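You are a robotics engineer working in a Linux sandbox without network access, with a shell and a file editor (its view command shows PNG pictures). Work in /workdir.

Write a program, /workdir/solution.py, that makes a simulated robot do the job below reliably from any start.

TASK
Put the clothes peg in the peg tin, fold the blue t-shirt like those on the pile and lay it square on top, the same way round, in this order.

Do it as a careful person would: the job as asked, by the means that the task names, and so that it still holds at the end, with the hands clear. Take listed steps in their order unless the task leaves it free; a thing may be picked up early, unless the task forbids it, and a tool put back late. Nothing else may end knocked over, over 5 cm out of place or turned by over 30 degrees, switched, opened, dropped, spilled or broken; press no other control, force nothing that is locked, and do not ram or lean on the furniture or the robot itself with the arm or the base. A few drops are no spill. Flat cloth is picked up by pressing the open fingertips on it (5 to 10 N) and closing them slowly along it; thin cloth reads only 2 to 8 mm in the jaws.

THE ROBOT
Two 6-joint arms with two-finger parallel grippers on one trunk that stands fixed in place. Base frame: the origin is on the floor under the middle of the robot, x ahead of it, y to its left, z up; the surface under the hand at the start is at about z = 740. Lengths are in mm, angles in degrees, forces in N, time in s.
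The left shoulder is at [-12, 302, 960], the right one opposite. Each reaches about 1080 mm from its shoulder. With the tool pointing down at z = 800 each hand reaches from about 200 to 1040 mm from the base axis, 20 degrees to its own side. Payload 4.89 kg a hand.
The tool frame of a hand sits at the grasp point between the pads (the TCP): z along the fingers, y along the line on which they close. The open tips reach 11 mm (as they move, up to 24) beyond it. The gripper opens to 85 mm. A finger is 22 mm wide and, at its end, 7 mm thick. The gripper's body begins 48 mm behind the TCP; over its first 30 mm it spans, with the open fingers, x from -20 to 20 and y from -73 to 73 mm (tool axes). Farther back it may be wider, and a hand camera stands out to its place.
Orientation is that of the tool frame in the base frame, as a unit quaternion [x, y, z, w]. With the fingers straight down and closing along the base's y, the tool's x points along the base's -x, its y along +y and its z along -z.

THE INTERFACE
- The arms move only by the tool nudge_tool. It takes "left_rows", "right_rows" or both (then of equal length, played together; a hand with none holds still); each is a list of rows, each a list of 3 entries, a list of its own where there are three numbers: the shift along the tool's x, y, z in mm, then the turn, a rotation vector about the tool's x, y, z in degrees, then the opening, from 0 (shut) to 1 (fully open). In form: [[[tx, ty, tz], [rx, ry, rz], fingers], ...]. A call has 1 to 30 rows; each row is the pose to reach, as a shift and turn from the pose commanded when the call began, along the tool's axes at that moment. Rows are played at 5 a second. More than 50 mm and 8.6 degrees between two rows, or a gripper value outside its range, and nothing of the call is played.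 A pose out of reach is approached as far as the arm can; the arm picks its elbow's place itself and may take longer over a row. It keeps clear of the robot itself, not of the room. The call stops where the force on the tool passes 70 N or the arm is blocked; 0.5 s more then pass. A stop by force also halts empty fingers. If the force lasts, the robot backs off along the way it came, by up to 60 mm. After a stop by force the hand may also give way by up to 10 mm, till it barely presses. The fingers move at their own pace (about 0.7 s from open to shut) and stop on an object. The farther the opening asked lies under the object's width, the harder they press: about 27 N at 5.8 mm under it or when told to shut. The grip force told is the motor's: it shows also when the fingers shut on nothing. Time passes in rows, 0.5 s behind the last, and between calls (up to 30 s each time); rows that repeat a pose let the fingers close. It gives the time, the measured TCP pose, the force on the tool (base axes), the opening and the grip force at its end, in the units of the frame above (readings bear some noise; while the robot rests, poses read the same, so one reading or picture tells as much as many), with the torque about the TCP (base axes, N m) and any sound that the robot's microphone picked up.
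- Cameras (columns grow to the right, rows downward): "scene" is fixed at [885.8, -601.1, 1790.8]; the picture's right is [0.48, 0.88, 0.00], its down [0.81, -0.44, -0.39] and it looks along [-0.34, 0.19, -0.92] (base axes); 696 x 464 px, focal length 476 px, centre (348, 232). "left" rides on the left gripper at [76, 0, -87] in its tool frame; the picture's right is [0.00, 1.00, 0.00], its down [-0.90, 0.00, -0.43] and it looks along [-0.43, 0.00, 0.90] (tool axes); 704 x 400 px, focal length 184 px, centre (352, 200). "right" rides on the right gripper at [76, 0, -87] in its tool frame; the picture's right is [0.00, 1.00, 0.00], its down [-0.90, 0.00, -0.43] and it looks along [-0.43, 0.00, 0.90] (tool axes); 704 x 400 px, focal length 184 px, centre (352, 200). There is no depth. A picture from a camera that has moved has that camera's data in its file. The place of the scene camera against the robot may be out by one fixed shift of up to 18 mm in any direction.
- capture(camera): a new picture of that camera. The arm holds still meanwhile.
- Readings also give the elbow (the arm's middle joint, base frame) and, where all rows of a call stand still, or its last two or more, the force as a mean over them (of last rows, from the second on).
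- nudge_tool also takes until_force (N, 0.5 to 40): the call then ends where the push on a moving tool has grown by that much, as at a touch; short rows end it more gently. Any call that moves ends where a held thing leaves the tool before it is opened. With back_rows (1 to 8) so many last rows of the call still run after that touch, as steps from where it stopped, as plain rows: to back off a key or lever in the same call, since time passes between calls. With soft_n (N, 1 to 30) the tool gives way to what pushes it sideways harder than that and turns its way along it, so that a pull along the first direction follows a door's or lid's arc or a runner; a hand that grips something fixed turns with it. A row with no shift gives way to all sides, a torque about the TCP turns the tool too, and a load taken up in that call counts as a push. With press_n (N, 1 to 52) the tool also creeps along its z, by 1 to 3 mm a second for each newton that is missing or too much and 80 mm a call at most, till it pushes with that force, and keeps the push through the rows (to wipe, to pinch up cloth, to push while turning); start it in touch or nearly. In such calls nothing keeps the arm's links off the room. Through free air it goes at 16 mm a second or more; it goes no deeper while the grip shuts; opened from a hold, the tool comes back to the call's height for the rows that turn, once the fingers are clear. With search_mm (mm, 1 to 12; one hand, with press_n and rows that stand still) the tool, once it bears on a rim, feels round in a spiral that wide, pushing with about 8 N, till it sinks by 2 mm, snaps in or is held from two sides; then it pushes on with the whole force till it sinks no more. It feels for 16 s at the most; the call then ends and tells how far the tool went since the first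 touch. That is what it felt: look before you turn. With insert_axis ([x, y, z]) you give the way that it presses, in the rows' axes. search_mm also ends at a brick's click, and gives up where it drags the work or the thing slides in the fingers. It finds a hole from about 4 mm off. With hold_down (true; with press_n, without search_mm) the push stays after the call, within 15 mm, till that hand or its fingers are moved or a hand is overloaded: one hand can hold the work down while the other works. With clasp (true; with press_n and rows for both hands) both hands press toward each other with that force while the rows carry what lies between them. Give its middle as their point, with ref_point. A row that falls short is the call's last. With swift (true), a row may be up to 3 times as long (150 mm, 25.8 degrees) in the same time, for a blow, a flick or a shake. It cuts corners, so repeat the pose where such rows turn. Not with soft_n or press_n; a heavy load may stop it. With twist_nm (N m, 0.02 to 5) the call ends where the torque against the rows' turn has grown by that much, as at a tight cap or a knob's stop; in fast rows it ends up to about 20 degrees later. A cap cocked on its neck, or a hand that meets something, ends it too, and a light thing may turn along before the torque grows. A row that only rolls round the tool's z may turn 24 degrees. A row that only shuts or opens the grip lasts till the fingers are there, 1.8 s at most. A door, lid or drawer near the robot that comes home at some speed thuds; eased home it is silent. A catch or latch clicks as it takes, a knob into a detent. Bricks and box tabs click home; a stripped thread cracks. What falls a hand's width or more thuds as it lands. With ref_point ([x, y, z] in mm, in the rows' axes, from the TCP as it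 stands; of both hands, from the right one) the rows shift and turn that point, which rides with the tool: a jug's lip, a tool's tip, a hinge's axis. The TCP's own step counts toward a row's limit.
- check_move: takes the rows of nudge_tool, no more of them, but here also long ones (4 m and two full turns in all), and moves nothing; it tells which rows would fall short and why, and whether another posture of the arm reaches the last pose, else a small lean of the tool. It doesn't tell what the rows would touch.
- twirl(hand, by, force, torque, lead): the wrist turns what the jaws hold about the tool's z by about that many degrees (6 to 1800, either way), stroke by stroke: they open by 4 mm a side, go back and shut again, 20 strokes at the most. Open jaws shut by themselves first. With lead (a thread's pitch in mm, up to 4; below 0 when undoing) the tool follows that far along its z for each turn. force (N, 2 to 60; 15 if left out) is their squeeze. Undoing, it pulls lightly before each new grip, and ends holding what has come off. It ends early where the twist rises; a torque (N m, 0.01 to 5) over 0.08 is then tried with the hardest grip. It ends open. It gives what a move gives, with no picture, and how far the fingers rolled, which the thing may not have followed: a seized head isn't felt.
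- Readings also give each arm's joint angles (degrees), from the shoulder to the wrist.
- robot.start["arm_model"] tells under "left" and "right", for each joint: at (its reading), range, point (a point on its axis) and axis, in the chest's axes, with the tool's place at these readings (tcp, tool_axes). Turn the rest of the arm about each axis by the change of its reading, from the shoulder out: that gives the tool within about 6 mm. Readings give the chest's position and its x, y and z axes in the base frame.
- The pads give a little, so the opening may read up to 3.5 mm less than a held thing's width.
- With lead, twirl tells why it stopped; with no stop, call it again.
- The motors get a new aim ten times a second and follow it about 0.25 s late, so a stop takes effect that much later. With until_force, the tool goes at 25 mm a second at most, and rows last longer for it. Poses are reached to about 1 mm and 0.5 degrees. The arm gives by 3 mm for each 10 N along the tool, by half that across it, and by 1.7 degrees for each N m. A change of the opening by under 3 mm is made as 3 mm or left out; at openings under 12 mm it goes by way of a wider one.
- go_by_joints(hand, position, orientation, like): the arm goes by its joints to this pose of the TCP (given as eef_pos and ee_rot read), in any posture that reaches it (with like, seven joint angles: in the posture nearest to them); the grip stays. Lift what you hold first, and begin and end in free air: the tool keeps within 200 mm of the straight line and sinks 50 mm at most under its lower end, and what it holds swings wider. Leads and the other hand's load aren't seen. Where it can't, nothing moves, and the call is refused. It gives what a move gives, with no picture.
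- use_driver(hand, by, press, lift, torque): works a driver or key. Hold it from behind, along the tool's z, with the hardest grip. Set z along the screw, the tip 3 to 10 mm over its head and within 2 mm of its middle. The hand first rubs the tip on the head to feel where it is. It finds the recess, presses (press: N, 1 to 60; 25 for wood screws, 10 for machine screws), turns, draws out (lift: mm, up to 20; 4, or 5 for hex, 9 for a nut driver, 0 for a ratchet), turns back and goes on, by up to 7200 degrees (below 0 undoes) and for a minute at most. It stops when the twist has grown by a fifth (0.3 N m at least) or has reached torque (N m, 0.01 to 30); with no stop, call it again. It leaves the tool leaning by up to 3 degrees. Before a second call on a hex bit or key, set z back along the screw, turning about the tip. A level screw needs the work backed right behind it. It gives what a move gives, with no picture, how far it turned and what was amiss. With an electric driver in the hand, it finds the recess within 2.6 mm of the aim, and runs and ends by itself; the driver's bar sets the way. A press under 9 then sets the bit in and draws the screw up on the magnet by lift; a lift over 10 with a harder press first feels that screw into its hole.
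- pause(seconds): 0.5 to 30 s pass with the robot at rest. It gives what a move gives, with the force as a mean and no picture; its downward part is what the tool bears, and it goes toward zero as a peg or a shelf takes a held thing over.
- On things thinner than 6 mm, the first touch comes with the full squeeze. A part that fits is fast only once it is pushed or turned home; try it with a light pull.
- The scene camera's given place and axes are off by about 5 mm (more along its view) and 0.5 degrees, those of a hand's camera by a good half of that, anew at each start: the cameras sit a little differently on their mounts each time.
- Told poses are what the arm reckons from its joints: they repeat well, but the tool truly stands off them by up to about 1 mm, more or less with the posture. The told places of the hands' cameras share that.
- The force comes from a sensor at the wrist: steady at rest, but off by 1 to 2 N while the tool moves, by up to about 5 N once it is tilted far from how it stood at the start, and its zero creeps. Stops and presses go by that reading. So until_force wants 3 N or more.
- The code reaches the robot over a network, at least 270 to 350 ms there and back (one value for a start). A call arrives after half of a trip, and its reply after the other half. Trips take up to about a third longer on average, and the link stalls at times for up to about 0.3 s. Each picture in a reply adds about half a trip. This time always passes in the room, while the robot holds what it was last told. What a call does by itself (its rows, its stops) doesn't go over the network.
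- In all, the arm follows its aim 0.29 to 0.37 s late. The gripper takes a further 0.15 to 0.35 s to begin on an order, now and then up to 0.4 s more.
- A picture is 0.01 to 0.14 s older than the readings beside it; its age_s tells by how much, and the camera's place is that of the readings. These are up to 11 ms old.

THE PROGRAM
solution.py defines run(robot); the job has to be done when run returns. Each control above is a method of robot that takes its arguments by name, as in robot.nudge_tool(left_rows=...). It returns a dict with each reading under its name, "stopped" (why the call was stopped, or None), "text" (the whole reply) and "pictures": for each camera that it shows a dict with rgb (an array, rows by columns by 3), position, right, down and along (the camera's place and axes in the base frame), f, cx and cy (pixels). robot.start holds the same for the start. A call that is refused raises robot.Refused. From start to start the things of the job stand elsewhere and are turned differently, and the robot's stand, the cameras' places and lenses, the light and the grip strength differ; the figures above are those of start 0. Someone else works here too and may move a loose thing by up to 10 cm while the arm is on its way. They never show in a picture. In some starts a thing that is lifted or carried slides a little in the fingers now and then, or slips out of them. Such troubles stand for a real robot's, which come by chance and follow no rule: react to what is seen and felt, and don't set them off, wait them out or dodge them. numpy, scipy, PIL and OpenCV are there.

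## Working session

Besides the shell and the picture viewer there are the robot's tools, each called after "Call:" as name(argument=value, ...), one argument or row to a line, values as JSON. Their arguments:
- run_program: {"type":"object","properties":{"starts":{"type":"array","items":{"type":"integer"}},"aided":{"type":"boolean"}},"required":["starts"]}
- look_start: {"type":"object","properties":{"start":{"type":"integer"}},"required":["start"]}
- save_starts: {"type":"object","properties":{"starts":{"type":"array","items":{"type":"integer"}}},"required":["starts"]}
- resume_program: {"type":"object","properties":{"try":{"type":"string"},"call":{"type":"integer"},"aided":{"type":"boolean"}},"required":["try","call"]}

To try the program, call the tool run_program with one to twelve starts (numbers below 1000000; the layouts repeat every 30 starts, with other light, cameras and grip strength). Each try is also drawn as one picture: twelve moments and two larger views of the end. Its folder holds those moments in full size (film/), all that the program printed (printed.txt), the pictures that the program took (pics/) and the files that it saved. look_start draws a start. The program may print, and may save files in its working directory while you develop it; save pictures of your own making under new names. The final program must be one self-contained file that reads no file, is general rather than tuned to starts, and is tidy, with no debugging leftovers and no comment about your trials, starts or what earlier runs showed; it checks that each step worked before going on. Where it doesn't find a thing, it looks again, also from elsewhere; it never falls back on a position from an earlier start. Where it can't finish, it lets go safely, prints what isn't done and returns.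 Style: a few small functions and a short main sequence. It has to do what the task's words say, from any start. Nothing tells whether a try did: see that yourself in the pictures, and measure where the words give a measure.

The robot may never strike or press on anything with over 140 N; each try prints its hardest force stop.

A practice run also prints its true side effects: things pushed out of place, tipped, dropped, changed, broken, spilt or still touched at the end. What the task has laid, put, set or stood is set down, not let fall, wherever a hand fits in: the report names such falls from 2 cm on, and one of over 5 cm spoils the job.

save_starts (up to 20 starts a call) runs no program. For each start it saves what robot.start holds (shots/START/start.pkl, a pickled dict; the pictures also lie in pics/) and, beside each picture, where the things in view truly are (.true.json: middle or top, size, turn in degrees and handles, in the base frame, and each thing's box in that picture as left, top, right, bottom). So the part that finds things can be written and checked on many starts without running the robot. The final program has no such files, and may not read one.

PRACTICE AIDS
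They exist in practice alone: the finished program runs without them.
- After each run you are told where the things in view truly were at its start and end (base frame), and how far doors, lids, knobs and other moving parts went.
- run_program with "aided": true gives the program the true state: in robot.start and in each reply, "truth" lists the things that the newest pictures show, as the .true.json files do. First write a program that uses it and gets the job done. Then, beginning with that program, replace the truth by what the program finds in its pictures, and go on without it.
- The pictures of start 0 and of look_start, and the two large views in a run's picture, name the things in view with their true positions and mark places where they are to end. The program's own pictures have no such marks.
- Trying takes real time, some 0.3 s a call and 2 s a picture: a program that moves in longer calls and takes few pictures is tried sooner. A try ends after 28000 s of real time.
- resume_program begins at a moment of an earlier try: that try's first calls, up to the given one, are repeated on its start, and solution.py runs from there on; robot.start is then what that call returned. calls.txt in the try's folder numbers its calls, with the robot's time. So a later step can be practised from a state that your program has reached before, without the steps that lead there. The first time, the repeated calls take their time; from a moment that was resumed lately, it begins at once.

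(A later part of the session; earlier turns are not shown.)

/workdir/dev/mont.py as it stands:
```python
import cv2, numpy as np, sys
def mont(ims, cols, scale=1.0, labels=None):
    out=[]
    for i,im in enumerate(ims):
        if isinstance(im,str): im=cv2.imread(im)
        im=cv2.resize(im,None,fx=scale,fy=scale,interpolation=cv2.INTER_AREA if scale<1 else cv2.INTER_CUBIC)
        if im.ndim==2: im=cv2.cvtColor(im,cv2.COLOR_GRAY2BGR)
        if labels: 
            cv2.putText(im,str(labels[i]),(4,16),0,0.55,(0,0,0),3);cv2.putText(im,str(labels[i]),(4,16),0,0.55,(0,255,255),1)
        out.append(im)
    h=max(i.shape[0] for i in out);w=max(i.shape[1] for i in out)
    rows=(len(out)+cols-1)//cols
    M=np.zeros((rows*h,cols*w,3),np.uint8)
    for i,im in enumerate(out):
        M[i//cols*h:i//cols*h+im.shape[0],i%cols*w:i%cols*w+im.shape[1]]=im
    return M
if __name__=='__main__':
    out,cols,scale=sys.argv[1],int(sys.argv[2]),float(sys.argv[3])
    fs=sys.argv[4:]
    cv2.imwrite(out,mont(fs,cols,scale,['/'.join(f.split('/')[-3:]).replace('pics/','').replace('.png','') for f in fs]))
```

View /workdir/dev/m1.png

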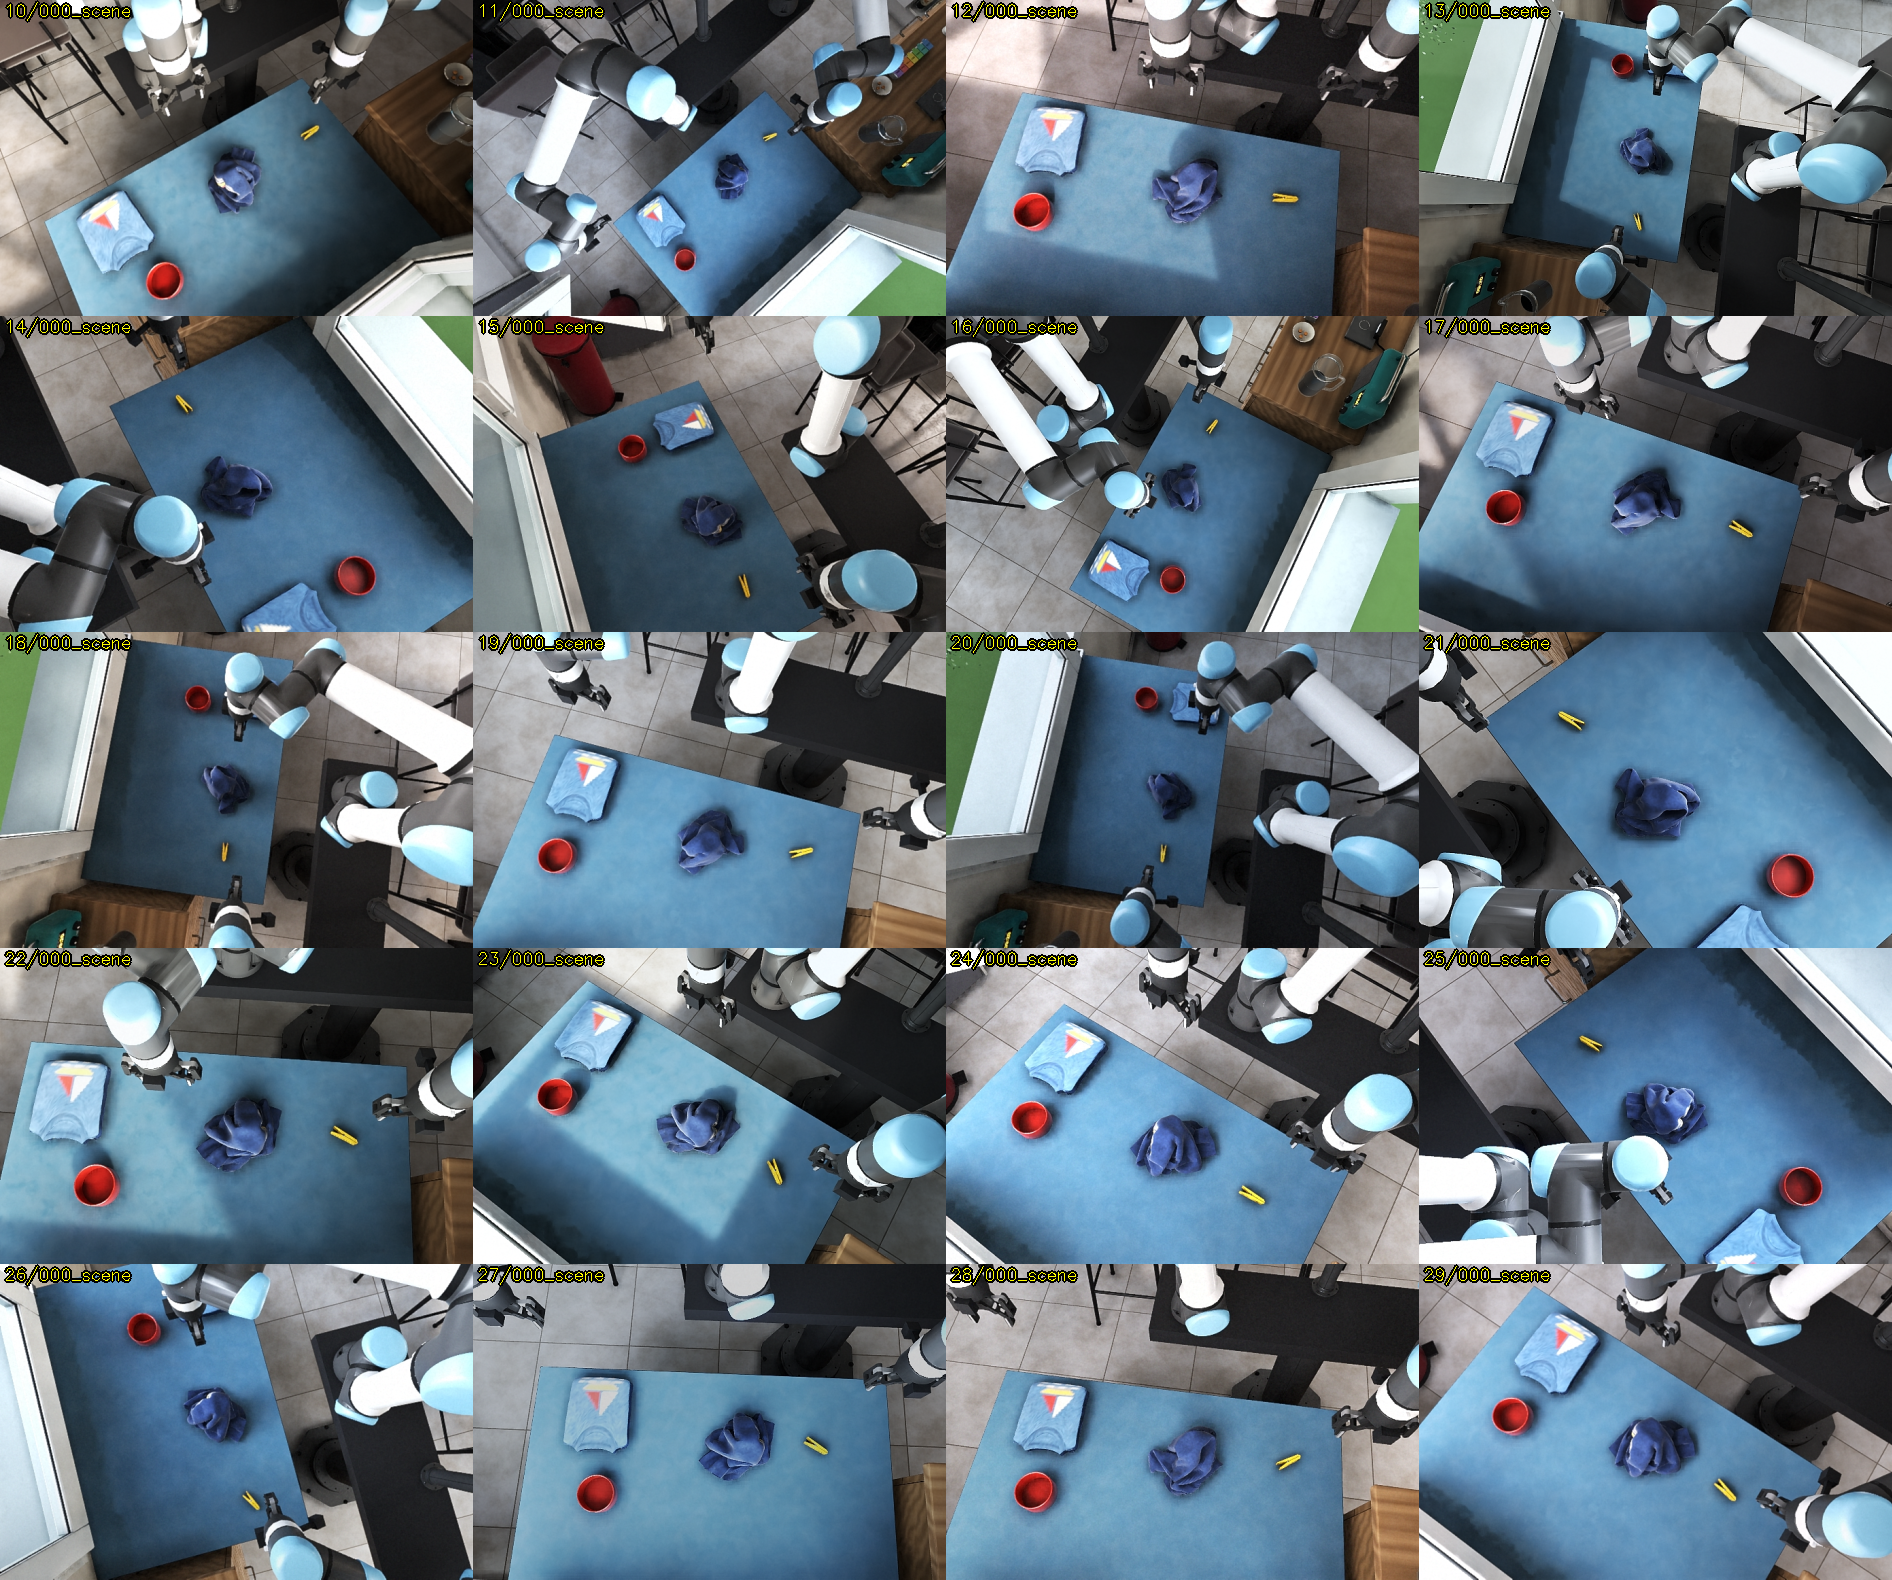

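```bash
cd /workdir; python3 -c "
import json,pickle
for s in [0,1,2,4,18]:
    for t in json.load(open(f'shots/{s}/pics/000_scene.true.json'))['things']:
        if t['name']=='blue t-shirt': print(s,t)
import cv2,sys
sys.path.insert(0,'dev')
from mont import mont
ims=[]
for s in [3,7,17,28]:
    im=cv2.imread(f'shots/{s}/pics/000_scene.png')
    for t in json.load(open(f'shots/{s}/pics/000_scene.true.json'))['things']:
        if t['name']=='blue t-shirt' or (t['name']=='folded t-shirt' and t['centre'][2]>760):
            l,tp,r,b=t['box'];cx=(l+r)//2;cy=(tp+b)//2
            ims.append(im[max(0,cy-75):cy+75,max(0,cx-75):cx+75])
cv2.imwrite('dev/m1.png',mont(ims,4,3))
"

```

```text
0 {'name': 'blue t-shirt', 'centre': [557.0, -367.0, 774.0], 'corners': [[564.0, -487.0, 751.0], [663.0, -396.0, 742.0], [559.0, -274.0, 747.0], [454.0, -358.0, 747.0]], 'top_z': 857.0, 'own_corners': [[565.0, -323.0, 741.0], [585.0, -374.0, 742.0], [568.0, -483.0, 741.0], [500.0, -327.0, 741.0]], 'lies_open': 0.18, 'neck': [557.0, -396.0, 796.0], 'box': [324, 200, 405, 291]}
1 {'name': 'blue t-shirt', 'centre': [561.0, -371.0, 772.0], 'corners': [[609.0, -488.0, 748.0], [660.0, -415.0, 742.0], [490.0, -271.0, 743.0], [460.0, -319.0, 744.0]], 'top_z': 851.0, 'own_corners': [[482.0, -375.0, 741.0], [554.0, -367.0, 741.0], [610.0, -469.0, 741.0], [506.0, -294.0, 741.0]], 'lies_open': 0.2, 'neck': [645.0, -394.0, 745.0], 'box': [309, 195, 395, 297]}
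2 {'name': 'blue t-shirt', 'centre': [555.0, -389.0, 772.0], 'corners': [[626.0, -489.0, 743.0], [656.0, -441.0, 744.0], [507.0, -272.0, 748.0], [456.0, -345.0, 742.0]], 'top_z': 851.0, 'own_corners': [[634.0, -385.0, 741.0], [562.0, -393.0, 741.0], [506.0, -291.0, 741.0], [610.0, -466.0, 741.0]], 'lies_open': 0.21, 'neck': [471.0, -366.0, 745.0], 'box': [312, 208, 387, 301]}
4 {'name': 'blue t-shirt', 'centre': [559.0, -393.0, 774.0], 'corners': [[557.0, -486.0, 747.0], [662.0, -402.0, 747.0], [552.0, -273.0, 751.0], [453.0, -364.0, 742.0]], 'top_z': 857.0, 'own_corners': [[551.0, -437.0, 741.0], [531.0, -386.0, 742.0], [548.0, -277.0, 741.0], [616.0, -433.0, 741.0]], 'lies_open': 0.18, 'neck': [559.0, -364.0, 796.0], 'box': [279, 217, 381, 297]}
18 {'name': 'blue t-shirt', 'centre': [558.0, -393.0, 774.0], 'corners': [[557.0, -487.0, 747.0], [662.0, -403.0, 747.0], [552.0, -274.0, 751.0], [453.0, -364.0, 742.0]], 'top_z': 857.0, 'own_corners': [[551.0, -437.0, 741.0], [531.0, -386.0, 742.0], [548.0, -278.0, 741.0], [616.0, -433.0, 741.0]], 'lies_open': 0.18, 'neck': [559.0, -364.0, 796.0], 'box': [296, 194, 368, 268]}
```

View /workdir/dev/m1.png

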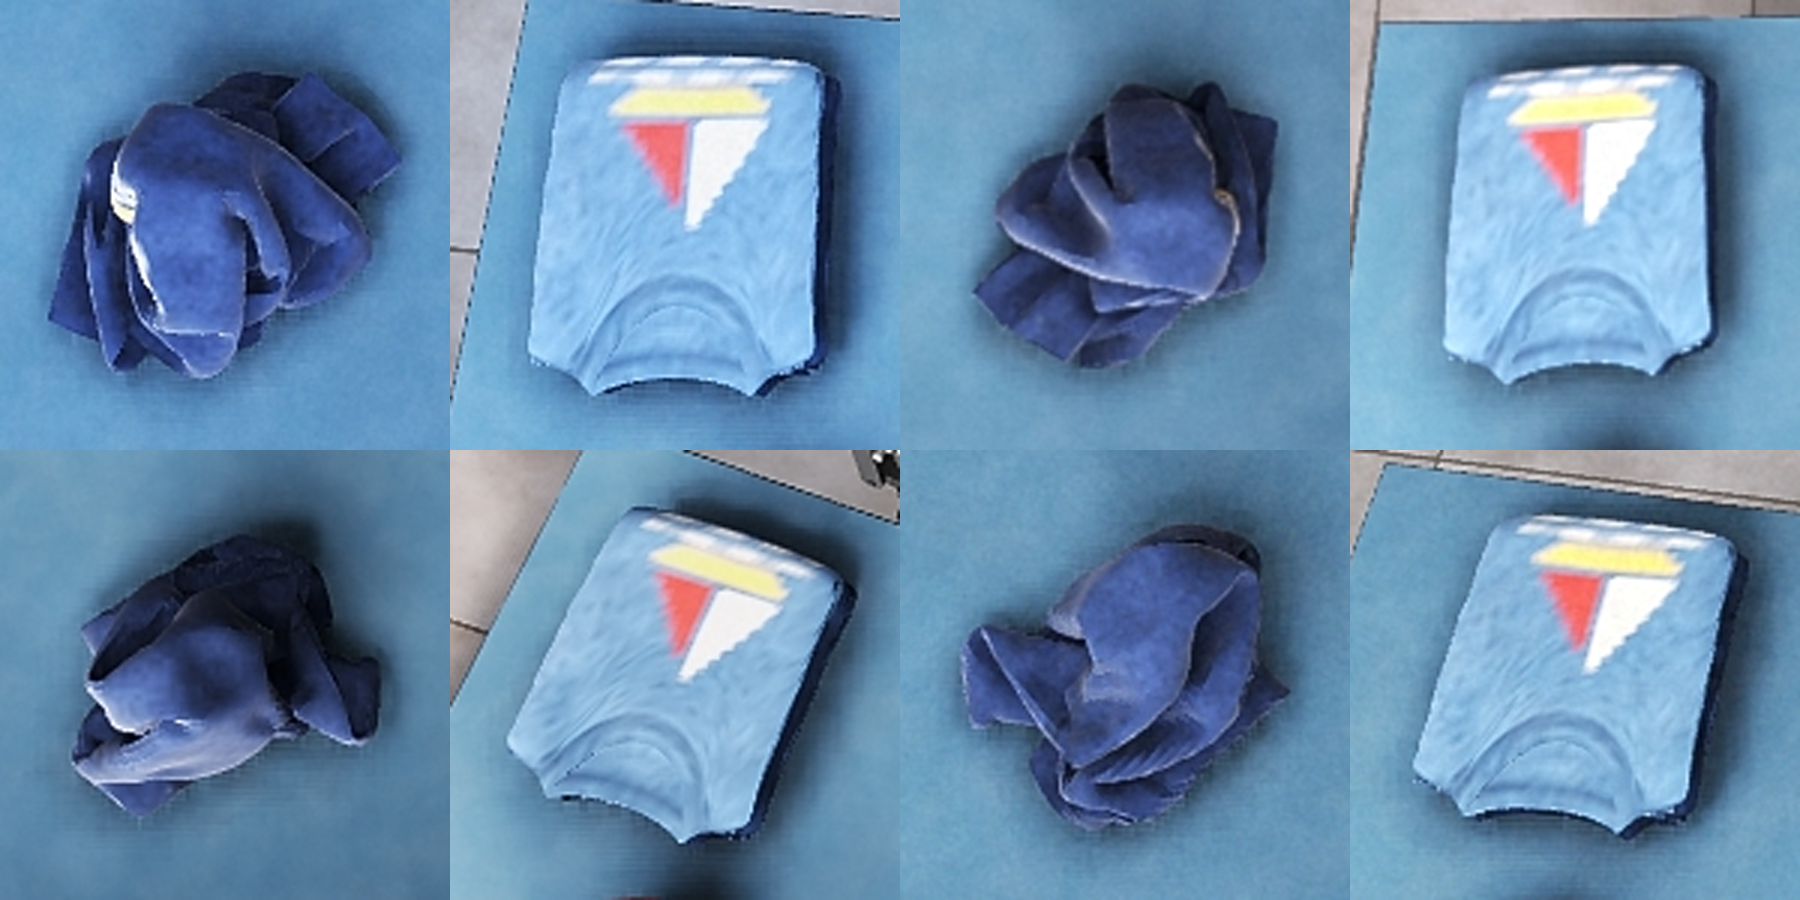

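Call:
look_start(
  start=11,
)

```text
t: 0.0
left_eef_pos: [556.8, -63.2, 1045.7]
left_ee_rot: [0.0, 1.0, 0.0, 0.0]
left_force: [0.0, 0.0, 0.0]
left_ft_torque: [0.0, 0.0, 0.0]
left_finger_gap: 85.0
left_gripper_force: 0.0
left_joint angles: [33.1, 26.8, 0.0, 70.8, 97.6, 90.0, 33.0]
left_elbow: [217.2, 310.0, 1339.0]
right_eef_pos: [349.8, -896.1, 1031.3]
right_ee_rot: [0.0, 1.0, 0.0, 0.0]
right_force: [0.0, 0.0, 0.0]
right_ft_torque: [0.0, 0.0, 0.0]
right_finger_gap: 85.0
right_gripper_force: 0.1
right_joint angles: [-72.6, 8.6, 0.0, 97.2, 105.9, 90.0, -72.6]
right_elbow: [85.9, -479.0, 1379.8]
chest position: [-0.1, 0.1, 960.0]
chest axes: [[1.0, 0.0, 0.0], [0.0, 1.0, 0.0], [0.0, 0.0, 1.0]]
pictures: runs/003_start11/pics/000_scene.png, runs/003_start11/pics/000_right.png, runs/003_start11/pics/000_left.png
```

```bash
cd /workdir; cat > dev/base.py <<'E'
import numpy as np, cv2, time, pickle, os
from scipy.spatial.transform import Rotation as Rot
TABLE=740.0
DOWN=Rot.from_quat([0,1,0,0])
def down(yaw=0,tilt=0,toward=0):
    """yaw about z; tilt: fingers lean toward the azimuth 'toward'"""
    a=np.radians(toward)
    return Rot.from_rotvec(np.radians(tilt)*np.array([np.sin(a),-np.cos(a),0]))*Rot.from_euler('z',yaw,degrees=True)*DOWN
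class Bot:
    def __init__(s,robot):
        s.r=robot; s.last=robot.start; s.t0=time.time()
        s.cmd={h:s.pose(h) for h in('left','right')}
        s.grip={h:min(1,s.last[h+'_finger_gap']/85) if s.last[h+'_gripper_force']<5 else 0 for h in('left','right')}
        s.n=0
    def pose(s,h): return np.array(s.last[h+'_eef_pos'],float),Rot.from_quat(s.last[h+'_ee_rot'])
    def note(s,r,what=''):
        s.last=r
        print(f"[{time.time()-s.t0:6.1f} t={r['t']:.1f}] {what}",*[f"{h[0]} {r[h+'_eef_pos']} F{r[h+'_force']} g{r[h+'_finger_gap']}/{r[h+'_gripper_force']}" for h in('left','right')],r['stopped'] or '',list(r['pictures']),flush=True)
    def play(s,paths,**kw):
        n=max(len(p) for p in paths.values())
        for i in range(0,n,30):
            a={}
            for h,p in paths.items():
                p=(p+[p[-1]]*(n-len(p)))[i:i+30]
                P,R=s.cmd[h]
                a[h+'_rows']=[[R.inv().apply(q-P).tolist(),(R.inv()*r).as_rotvec(degrees=True).tolist(),float(g)] for q,r,g in p]
                s.cmd[h]=(np.array(p[-1][0],float),p[-1][1]);s.grip[h]=p[-1][2]
            r=s.r.nudge_tool(**a,**kw)
            s.note(r,str(kw) if kw else '')
            if r['stopped'] or 'press_n' in kw or 'until_force' in kw:
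                for h in paths: s.cmd[h]=s.pose(h)
            if r['stopped']: break
        return r
    def go(s,step=45,turn=8,**kw):
        """left=/right=: list of (pos,rot,grip) waypoints"""
        W={h:kw.pop(h) for h in('left','right') if h in kw}
        W={h:(w if isinstance(w,list) else [w]) for h,w in W.items()}
        cur={h:(s.cmd[h][0],s.cmd[h][1],s.grip[h]) for h in W}
        paths={h:[] for h in W}
        for k in range(max(len(w) for w in W.values())):
            nx={}
            for h,w in W.items():
                t=w[k] if k<len(w) else (None,None,None)
                t=tuple(t)+(None,)*(3-len(t))
                nx[h]=tuple(c if v is None else v for c,v in zip(cur[h],t))
                nx[h]=(np.array(nx[h][0],float),)+nx[h][1:]
            n=max(1,*[int(np.ceil(max(np.linalg.norm(nx[h][0]-cur[h][0])/step,np.degrees((cur[h][1].inv()*nx[h][1]).magnitude())/turn))) for h in W])
            for h in W:
                rv=(cur[h][1].inv()*nx[h][1]).as_rotvec()
                for i in range(1,n+1):
                    f=i/n
                    paths[h].append((cur[h][0]*(1-f)+nx[h][0]*f,cur[h][1]*Rot.from_rotvec(rv*f),cur[h][2]*(1-f)+nx[h][2]*f))
            cur=nx
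        return s.play(paths,**kw)
    def cap(s,c):
        t=time.time()
        r=s.r.capture(camera=c)
        s.last=r
        tr=[x for x in r.get('truth',[]) if x['name']=='blue t-shirt']
        print(f'cap {c} {time.time()-t:.1f}s',tr,flush=True)
        return r['pictures'][c]
E
cat > solution.py <<'E'
import sys; sys.path.insert(0,'/workdir/dev')
from base import *
def run(robot):
    b=Bot(robot)
    print(os.getcwd(), robot.start.keys())
    T={t['name']:t for t in robot.start['truth']}
    print(T)
    c=T['blue t-shirt']['centre']
    b.go(right=((c[0],c[1],950),DOWN,1), left=((450,100,1100),DOWN,1))
    print(b.last['text'])
    b.cap('right')
    b.go(right=((c[0],c[1],815),DOWN,1))
    b.go(right=(None,None,0))
    b.go(right=((600,-300,1300),DOWN,0))
    b.cap('scene');b.cap('left');b.cap('right')
    print(b.last['text'])
E
```

```text
(no output)
```

Call:
run_program(
  starts=[0],
  aided=true,
)

```text
start 0: the program ran to its end; ended at 15 s after 8 calls; force stops 0; side effects: boat tee is still touched; picture: runs/004_start0/film.png
truly, at the start (base frame, mm): clothes peg middle [554.0, -98.0, 748.0], turned -100.0 degrees; peg tin middle [722.0, -810.0, 765.0], turned -93.0 degrees; blue t-shirt middle [557.0, -367.0, 774.0], its own corners (two of the hem, then the upper outer ends) [[565.0, -323.0, 741.0], [585.0, -374.0, 742.0], [568.0, -483.0, 741.0], [500.0, -327.0, 741.0]], the middle of its top edge [557.0, -396.0, 796.0], 18% lying open; folded t-shirt middle [496.0, -799.0, 771.0], turned -95.0 degrees; folded t-shirt middle [498.0, -803.0, 750.0], turned -96.0 degrees; coffee jug middle [827.0, 200.0, 975.0], turned 0.0 degrees
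truly, at the end (base frame, mm): clothes peg middle [554.0, -98.0, 748.0], turned -100.0 degrees; peg tin middle [722.0, -810.0, 765.0], turned -93.0 degrees; blue t-shirt middle [579.0, -294.0, 1177.0], its own corners (two of the hem, then the upper outer ends) [[547.0, -241.0, 999.0], [538.0, -273.0, 1012.0], [612.0, -330.0, 1133.0], [507.0, -320.0, 1120.0]], the middle of its top edge [615.0, -316.0, 1264.0], 13% lying open; coffee jug middle [827.0, 200.0, 975.0], turned 0.0 degrees; tablet dish middle [690.0, 395.0, 910.0], turned 180.0 degrees
_force: 0.1
left_joint angles: [24.0, -0.4, 0.0, 96.7, 96.3, 90.0, 24.0]
left_elbow: [55.1, 415.0, 1385.0]
right_eef_pos: [556.1, -368.2, 949.9]
right_ee_rot: [0.0, 1.0, 0.0, 0.0]
right_force: [-0.3, 0.3, 0.2]
right_ft_torque: [-0.05, -0.04, 0.01]
right_finger_gap: 85.2
right_gripper_force: 0.1
right_joint angles: [-9.7, 5.1, 0.0, 114.1, 119.2, 90.0, -9.6]
right_elbow: [99.0, -419.0, 1383.1]
left joints allow a turn about the tool's z of: [200.0, -150.0]
right joints allow a turn about the tool's z of: [180.0, -160.0]
chest position: [0.1, 0.0, 960.0]
chest axes: [[1.0, 0.0, 0.0], [0.0, 1.0, 0.0], [0.0, 0.0, 1.0]]
cap right 0.7s [{'name': 'blue t-shirt', 'centre': [557.0, -367.0, 774.0], 'corners': [[564.0, -487.0, 751.0], [663.0, -396.0, 742.0], [559.0, -274.0, 747.0], [454.0, -358.0, 747.0]], 'top_z': 857.0, 'own_corners': [[565.0, -323.0, 741.0], [585.0, -374.0, 742.0], [568.0, -483.0, 741.0], [500.0, -327.0, 741.0]], 'lies_open': 0.18, 'neck': [557.0, -396.0, 796.0]}]
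[   6.9 t=5.8]  l [450.0, 99.6, 1099.7] F[-0.2, -0.1, -0.2] g85.2/0.0 r [557.4, -367.4, 815.3] F[-0.5, 0.0, 0.4] g85.2/0.1  []
[  20.9 t=9.8]  l [450.0, 99.7, 1099.7] F[-0.1, -0.2, -0.3] g85.2/0.0 r [557.4, -367.4, 815.4] F[-0.3, 0.0, 0.4] g4.0/27.0  []
[  33.3 t=12.9]  l [450.2, 99.6, 1099.7] F[-0.3, -0.6, 0.2] g85.2/0.1 r [599.6, -299.8, 1299.1] F[-0.3, 0.5, -0.1] g4.0/26.7  []
cap scene 2.3s [{'name': 'blue t-shirt', 'centre': [581.0, -295.0, 1177.0], 'corners': [[580.0, -363.0, 1220.0], [685.0, -313.0, 1238.0], [528.0, -237.0, 1077.0], [488.0, -297.0, 1124.0]], 'top_z': 1335.0, 'own_corners': [[556.0, -245.0, 998.0], [546.0, -276.0, 1011.0], [613.0, -332.0, 1134.0], [506.0, -318.0, 1120.0]], 'lies_open': 0.12, 'neck': [615.0, -316.0, 1264.0]}]
cap left 2.5s [{'name': 'blue t-shirt', 'centre': [579.0, -294.0, 1177.0], 'corners': [[582.0, -363.0, 1220.0], [685.0, -313.0, 1237.0], [521.0, -235.0, 1079.0], [487.0, -299.0, 1124.0]], 'top_z': 1335.0, 'own_corners': [[546.0, -240.0, 999.0], [538.0, -273.0, 1013.0], [613.0, -330.0, 1133.0], [507.0, -319.0, 1120.0]], 'lies_open': 0.13, 'neck': [615.0, -316.0, 1264.0]}]
cap right 2.6s [{'name': 'blue t-shirt', 'centre': [579.0, -294.0, 1177.0], 'corners': [[581.0, -362.0, 1220.0], [685.0, -313.0, 1237.0], [522.0, -235.0, 1079.0], [487.0, -297.0, 1124.0]], 'top_z': 1335.0, 'own_corners': [[548.0, -241.0, 999.0], [539.0, -273.0, 1012.0], [612.0, -330.0, 1133.0], [507.0, -318.0, 1120.0]], 'lies_open': 0.13, 'neck': [615.0, -316.0, 1264.0]}]
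taken
```

```bash
cd /workdir; ls -R runs/004_start0; cat runs/004_start0/calls.txt | cut -c1-300; head -c 2500 runs/004_start0/printed.txt
```

```text
runs/004_start0:
calls.txt
film
film.png
pics
printed.txt
solution.py

runs/004_start0/film:
00_0s.png
01_0s.png
02_6s.png
03_6s.png
04_6s.png
05_13s.png
06_13s.png
07_13s.png
08_13s.png
09_13s.png
10_15s.png
11_15s.png

runs/004_start0/pics:
000_left.json
000_left.png
000_right.json
000_right.png
000_scene.json
000_scene.png
002_right.json
002_right.png
008_scene.json
008_scene.png
009_left.json
009_left.png
010_right.json
010_right.png
1 2.8 s nudge_tool
2 3.2 s capture
3 5.8 s nudge_tool
4 9.8 s nudge_tool
5 12.9 s nudge_tool
6 13.3 s capture
7 13.8 s capture
8 14.4 s capture
/workdir/runs/004_start0 dict_keys(['stopped', 'text', 't', 'left_eef_pos', 'left_ee_rot', 'left_force', 'left_ft_torque', 'left_finger_gap', 'left_gripper_force', 'left_joint angles', 'left_elbow', 'right_eef_pos', 'right_ee_rot', 'right_force', 'right_ft_torque', 'right_finger_gap', 'right_gripper_force', 'right_joint angles', 'right_elbow', 'chest position', 'chest axes', 'truth', 'pictures', 'arm_model'])
{'clothes peg': {'name': 'clothes peg', 'centre': [554.0, -98.0, 748.0], 'size': [72.0, 20.0, 16.0], 'yaw': -100.0, 'tilt': 0, 'foot_top_z': [740.0, 756.0]}, 'peg tin': {'name': 'peg tin', 'centre': [722.0, -810.0, 765.0], 'size': [100.0, 100.0, 50.0], 'yaw': -93.0, 'tilt': 0, 'foot_top_z': [740.0, 790.0]}, 'blue t-shirt': {'name': 'blue t-shirt', 'centre': [557.0, -367.0, 774.0], 'corners': [[564.0, -487.0, 751.0], [663.0, -396.0, 742.0], [559.0, -274.0, 747.0], [454.0, -358.0, 747.0]], 'top_z': 857.0, 'own_corners': [[565.0, -323.0, 741.0], [585.0, -374.0, 742.0], [568.0, -483.0, 741.0], [500.0, -327.0, 741.0]], 'lies_open': 0.18, 'neck':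 [557.0, -396.0, 796.0]}, 'folded t-shirt': {'name': 'folded t-shirt', 'centre': [498.0, -803.0, 750.0], 'size': [189.0, 229.0, 21.0], 'yaw': -96.0, 'tilt': 0, 'foot_top_z': [738.0, 762.0]}, 'coffee jug': {'name': 'coffee jug', 'centre': [827.0, 200.0, 975.0], 'size': [129.0, 90.0, 150.0], 'yaw': 0.0, 'tilt': 0, 'foot_top_z': [900.0, 1050.0], 'handles': [[884.0, 200.0, 985.0]]}}
[   1.4 t=2.8]  l [450.0, 99.6, 1099.7] F[0.1, -0.5, 0.2] g85.2/0.1 r [556.1, -368.2, 949.9] F[-0.3, 0.3, 0.2] g85.2/0.1  []
t: 2.8
left_eef_pos: [450.0, 99.6, 1099.7]
left_ee_rot: [0.0, 1.0, 0.0, 0.0]
left_force: [0.1, -0.5, 0.2]
left_ft_torque: [0.08, 0.0, 0.0]
left_finger_gap: 85.2
left_gripper_force: 0.1
left_joint angles: [24.0, -0.4, 0.0, 96.7, 96.3, 90.0, 24.0]
left_elbow: [55.1, 415.0, 1385.0]
right_eef_pos: [556.1, -368.2, 949.9]
right_ee_rot: [0.0, 1.0, 0.0, 0.0]
right_force: [-0.3, 0.3, 0.2]
right_ft_torque: [-0.05, -0.04, 0.01]
right_finger_gap: 85.2
right_gripper_force: 0.1
right_joint angles: [-9.7, 5.1, 0.0, 114.1, 119.2, 90.0, -9.6]
right_elbow: [99.0, -419.0, 1383.1]
left joints allow a turn about the tool's z of: [200.0, -150.0]
right joints allow a turn about the tool's z of: [180.0, -160.0]
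chest position: [0.1, 0.0, 960.0]
chest axes: [[1.0, 0.0, 0.0], [0.0, 1.0, 0.0], [0.0, 0.0, 1.0]]
cap right 0.7s [{'name': 'blue t-shirt', 'centre': [557.0, -367.0, 774.0], 'corners': [[564.0, -487.0, 751.0], [663.0, -396.0, 742.0], [5
```

View /workdir/runs/004_start0/film.png

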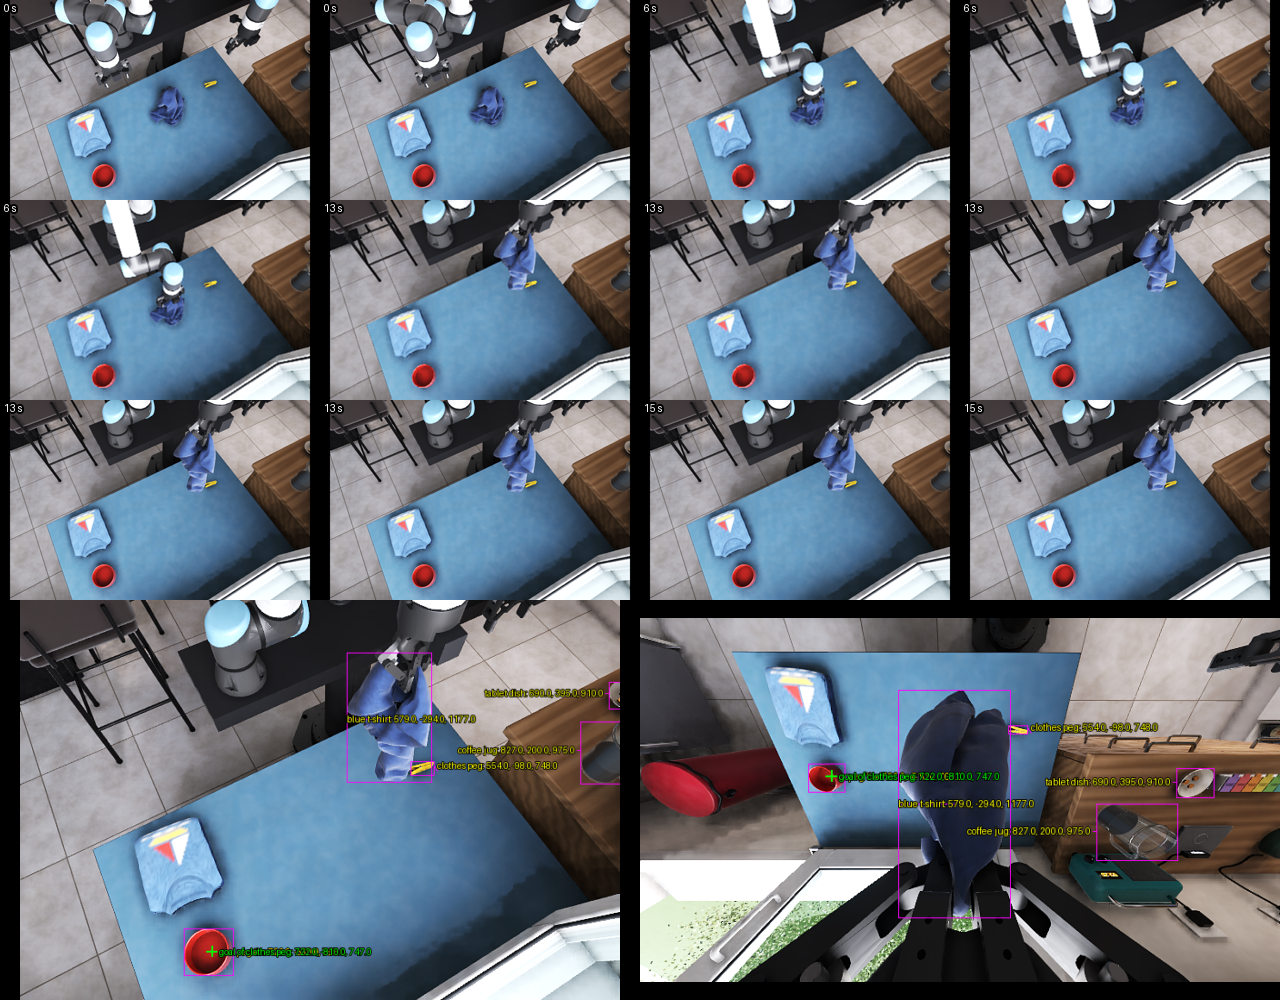

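```bash
cd /workdir; cat > dev/vis.py <<'E'
import numpy as np, cv2, json
X0,X1,Y0,Y1=280,1100,-1020,140
def load(f):
    d={k:np.array(v) if isinstance(v,list) else v for k,v in json.load(open(f.replace('.png','.json'))).items()}
    d['rgb']=cv2.imread(f)[:,:,::-1].copy(); return d
def project(p,P):
    d=np.asarray(P,float)-p['position']; z=d@p['along']
    z=np.where(z>1,z,np.nan)
    return np.stack([p['cx']+p['f']*(d@p['right'])/z,p['cy']+p['f']*(d@p['down'])/z],-1)
def topview(p,z=742,res=2.0):
    # image up = +x, image left = +y
    xs=np.arange(X1,X0,-res);ys=np.arange(Y1,Y0,-res)
    G=np.stack(np.broadcast_arrays(xs[:,None],ys[None,:],z),-1)
    uv=np.nan_to_num(project(p,G),nan=-9).astype(np.float32)-0.5
    return cv2.remap(np.ascontiguousarray(p['rgb']),uv[...,0],uv[...,1],cv2.INTER_LINEAR)
def grid(im,res=2.0):
    im=im.copy()
    for x in range(300,1100,100):
        r=int((X1-x)/res); im[r,::4]=255; cv2.putText(im,str(x),(0,r),0,0.35,(255,255,0))
    for y in range(-1000,140,100):
        c=int((Y1-y)/res); im[::4,c]=255; cv2.putText(im,str(y),(c,10),0,0.35,(255,255,0))
    return im
E
python3 -c "
import sys;sys.path.insert(0,'dev')
from vis import *;from mont import mont
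fs=['shots/0/pics/000_right.png','shots/0/pics/000_left.png','runs/004_start0/pics/010_right.png','shots/11/pics/000_scene.png','shots/13/pics/000_scene.png','shots/16/pics/000_scene.png','shots/18/pics/000_right.png','shots/18/pics/000_left.png','shots/25/pics/000_left.png']
cv2.imwrite('dev/m1.png',mont([grid(topview(load(f),740))[:,:,::-1] for f in fs],3,1))
"
```

```text
(no output)
```

View /workdir/dev/m1.png

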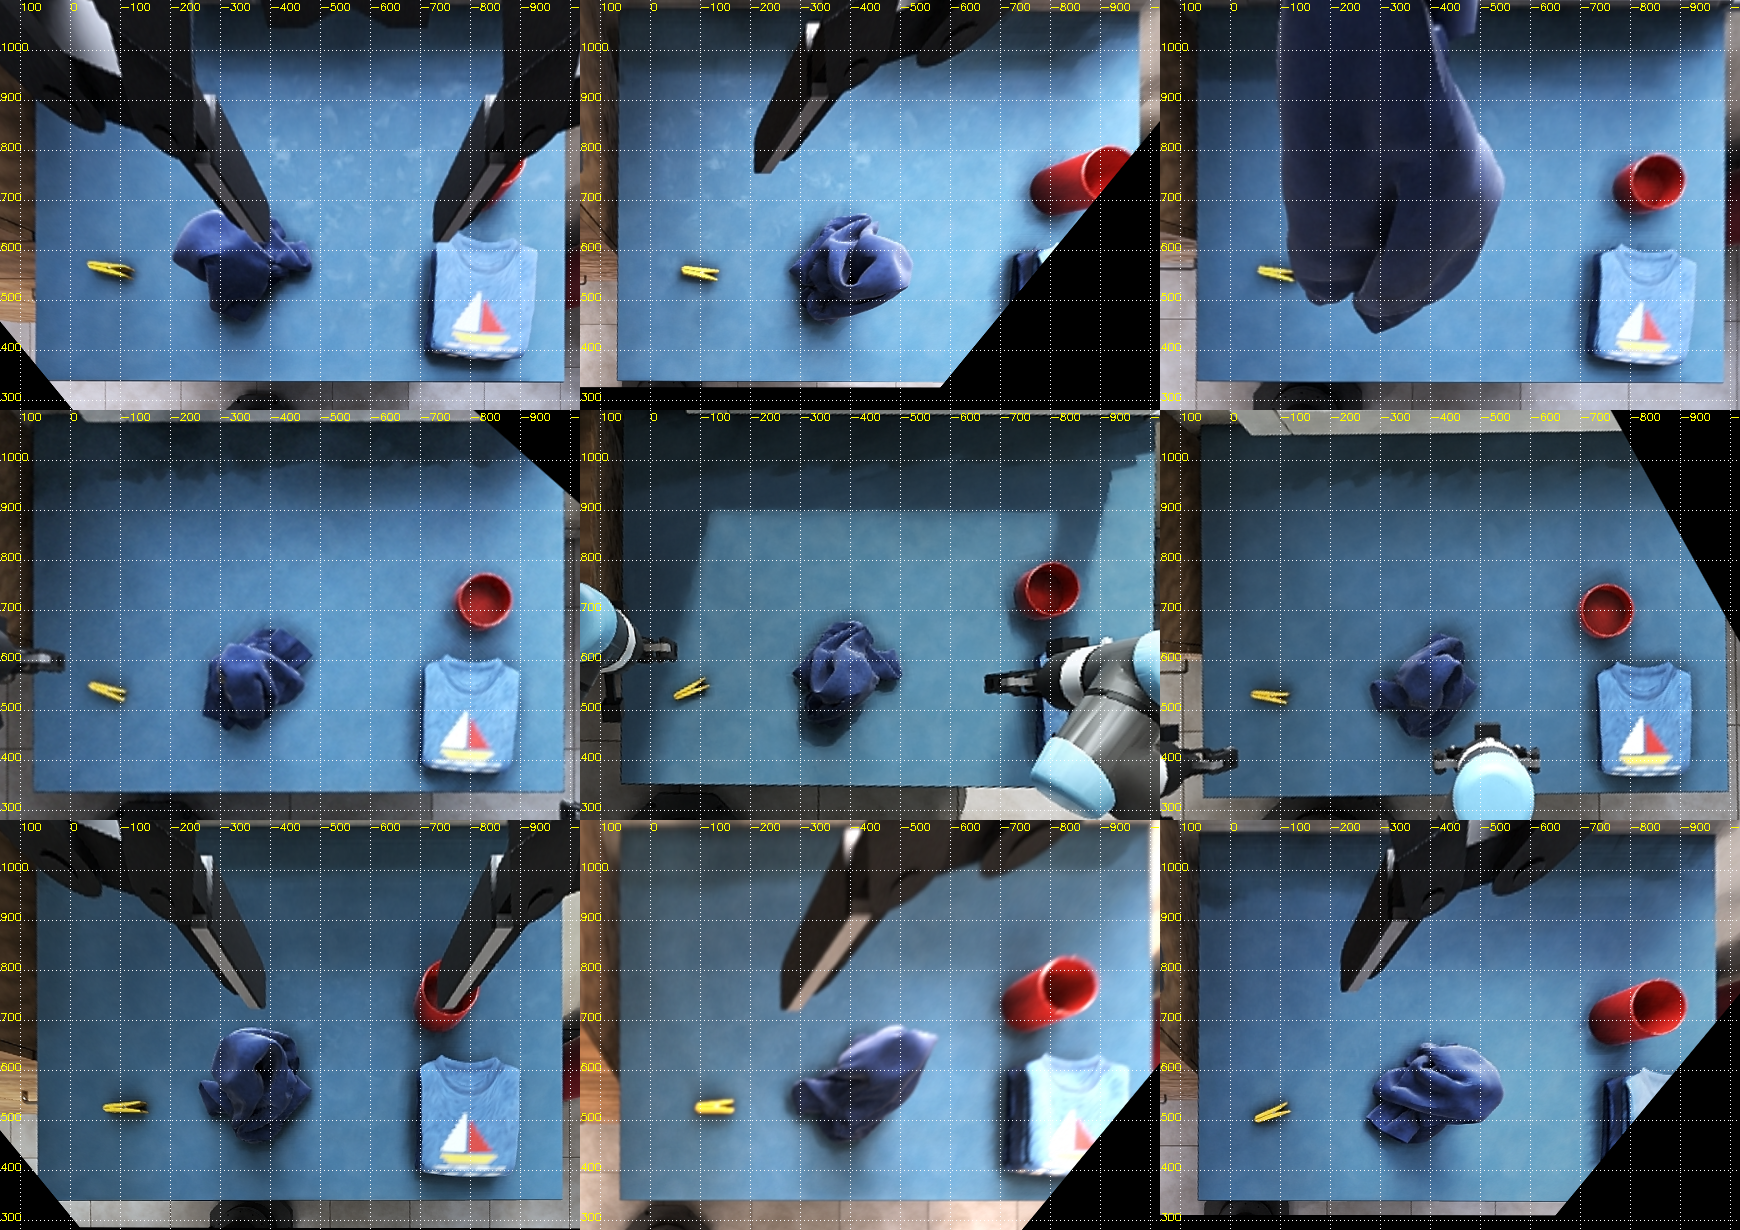

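```bash
cd /workdir; cat >> dev/vis.py <<'E'
def xy(r,c,res=2.0): return np.stack([X1-np.asarray(r)*res,Y1-np.asarray(c)*res],-1)
def clothmask(p,res=2.0,z=742):
    im=cv2.GaussianBlur(topview(p,z,res).astype(np.float32),(0,0),1.0)
    R,C=np.mgrid[:im.shape[0],:im.shape[1]]; P=xy(R,C,res)
    area=(P[...,0]>345)&(P[...,0]<1000)&(P[...,1]<62)&(P[...,1]>-660)&(im.sum(-1)>0)
    r,g,b=im[...,0],im[...,1],im[...,2]
    blue=(b-r)/(b+8)>0.2
    h=(g-r)/np.maximum(b-r,1)
    ht=np.percentile(h[area&blue],70)
    m=area&blue&(h<ht*0.62)&(b>22)
    m=cv2.morphologyEx(m.astype(np.uint8),cv2.MORPH_OPEN,np.ones((3,3)))
    n,l,st,_=cv2.connectedComponentsWithStats(m)
    if n<2: return m>0,h,ht
    return l==1+np.argmax(st[1:,4]),h,ht
E
python3 -c "
import sys;sys.path.insert(0,'dev')
from vis import *;from mont import mont
fs=['shots/0/pics/000_right.png','shots/0/pics/000_left.png','shots/11/pics/000_scene.png','shots/13/pics/000_scene.png','shots/18/pics/000_right.png','shots/18/pics/000_left.png']
o=[]
for f in fs:
    p=load(f);m,h,ht=clothmask(p);print(ht,np.median(h[m]))
    im=topview(p)[:,:,::-1].copy();cv2.drawContours(im,cv2.findContours(m.astype(np.uint8),cv2.RETR_LIST,1)[0],-1,(0,255,0))
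    o+=[im,np.clip(h*300,0,255).astype(np.uint8)]
cv2.imwrite('dev/m1.png',mont(o,4,0.8))
"
cat > solution.py <<'E'
import sys; sys.path.insert(0,'/workdir/dev')
from base import *
from vis import *
def tip(p,d):
    m=clothmask(p)[0]; P=xy(*np.nonzero(m)); s=P@d
    k=(s>s.max()-28)&(s<s.max()-12)
    return P[k].mean(0)
def pinch(b,h,q,yaw,op=0.7):
    R=down(yaw)
    b.go(**{h:[((*q,830),R,op),((*q,766),R,op)]})
    P=b.cmd[h][0]
    b.play({h:[(P,R,g) for g in list(np.linspace(op,0,7))+[0]]},press_n=7)
def run(robot):
    b=Bot(robot)
    T={t['name']:t for t in robot.start['truth']}
    c=T['blue t-shirt']['centre']
    b.go(right=[((c[0],c[1],950),DOWN,1),((c[0],c[1],815),DOWN,1)], left=((450,100,1100),DOWN,1))
    b.play({'right':[(b.cmd['right'][0],DOWN,0)]})
    b.go(right=[((560,-300,1180),),((560,-200,1150),),((560,-200,1050),),((560,-550,850),)],left=((500,-50,1050),))
    p=b.cap('left');b.cap('scene')
    q=tip(p,np.array([0,1]))
    pinch(b,'left',q,90)
    b.play({'right':[(b.cmd['right'][0],DOWN,1)]})
    b.go(right=[((560,-550,1050),),((450,-750,1100),)],left=[((q[0],q[1],900),),((560,-200,1380),)])
    b.cap('right');b.cap('scene')
    b.go(left=[((540,-330,1300),down(90,20,-60)),((540,-330,1200),),((540,20,820),down(90))],right=[((450,-750,1100),),((450,-750,1100),),((480,-480,1050),)])
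    p=b.cap('right');b.cap('scene')
    q=tip(p,np.array([0,-1]))
    pinch(b,'right',q,90)
    l=b.cmd['left'][0]
    b.go(left=((560,20,1200),),right=((560,q[1],1200),))
    b.cap('scene');b.cap('right');b.cap('left')
E
```

```text
0.51788807 0.24866082
0.55881774 0.231612
0.52712804 0.2610259
0.62592894 0.28237066
0.55117285 0.28378534
0.564692 0.19436058
```

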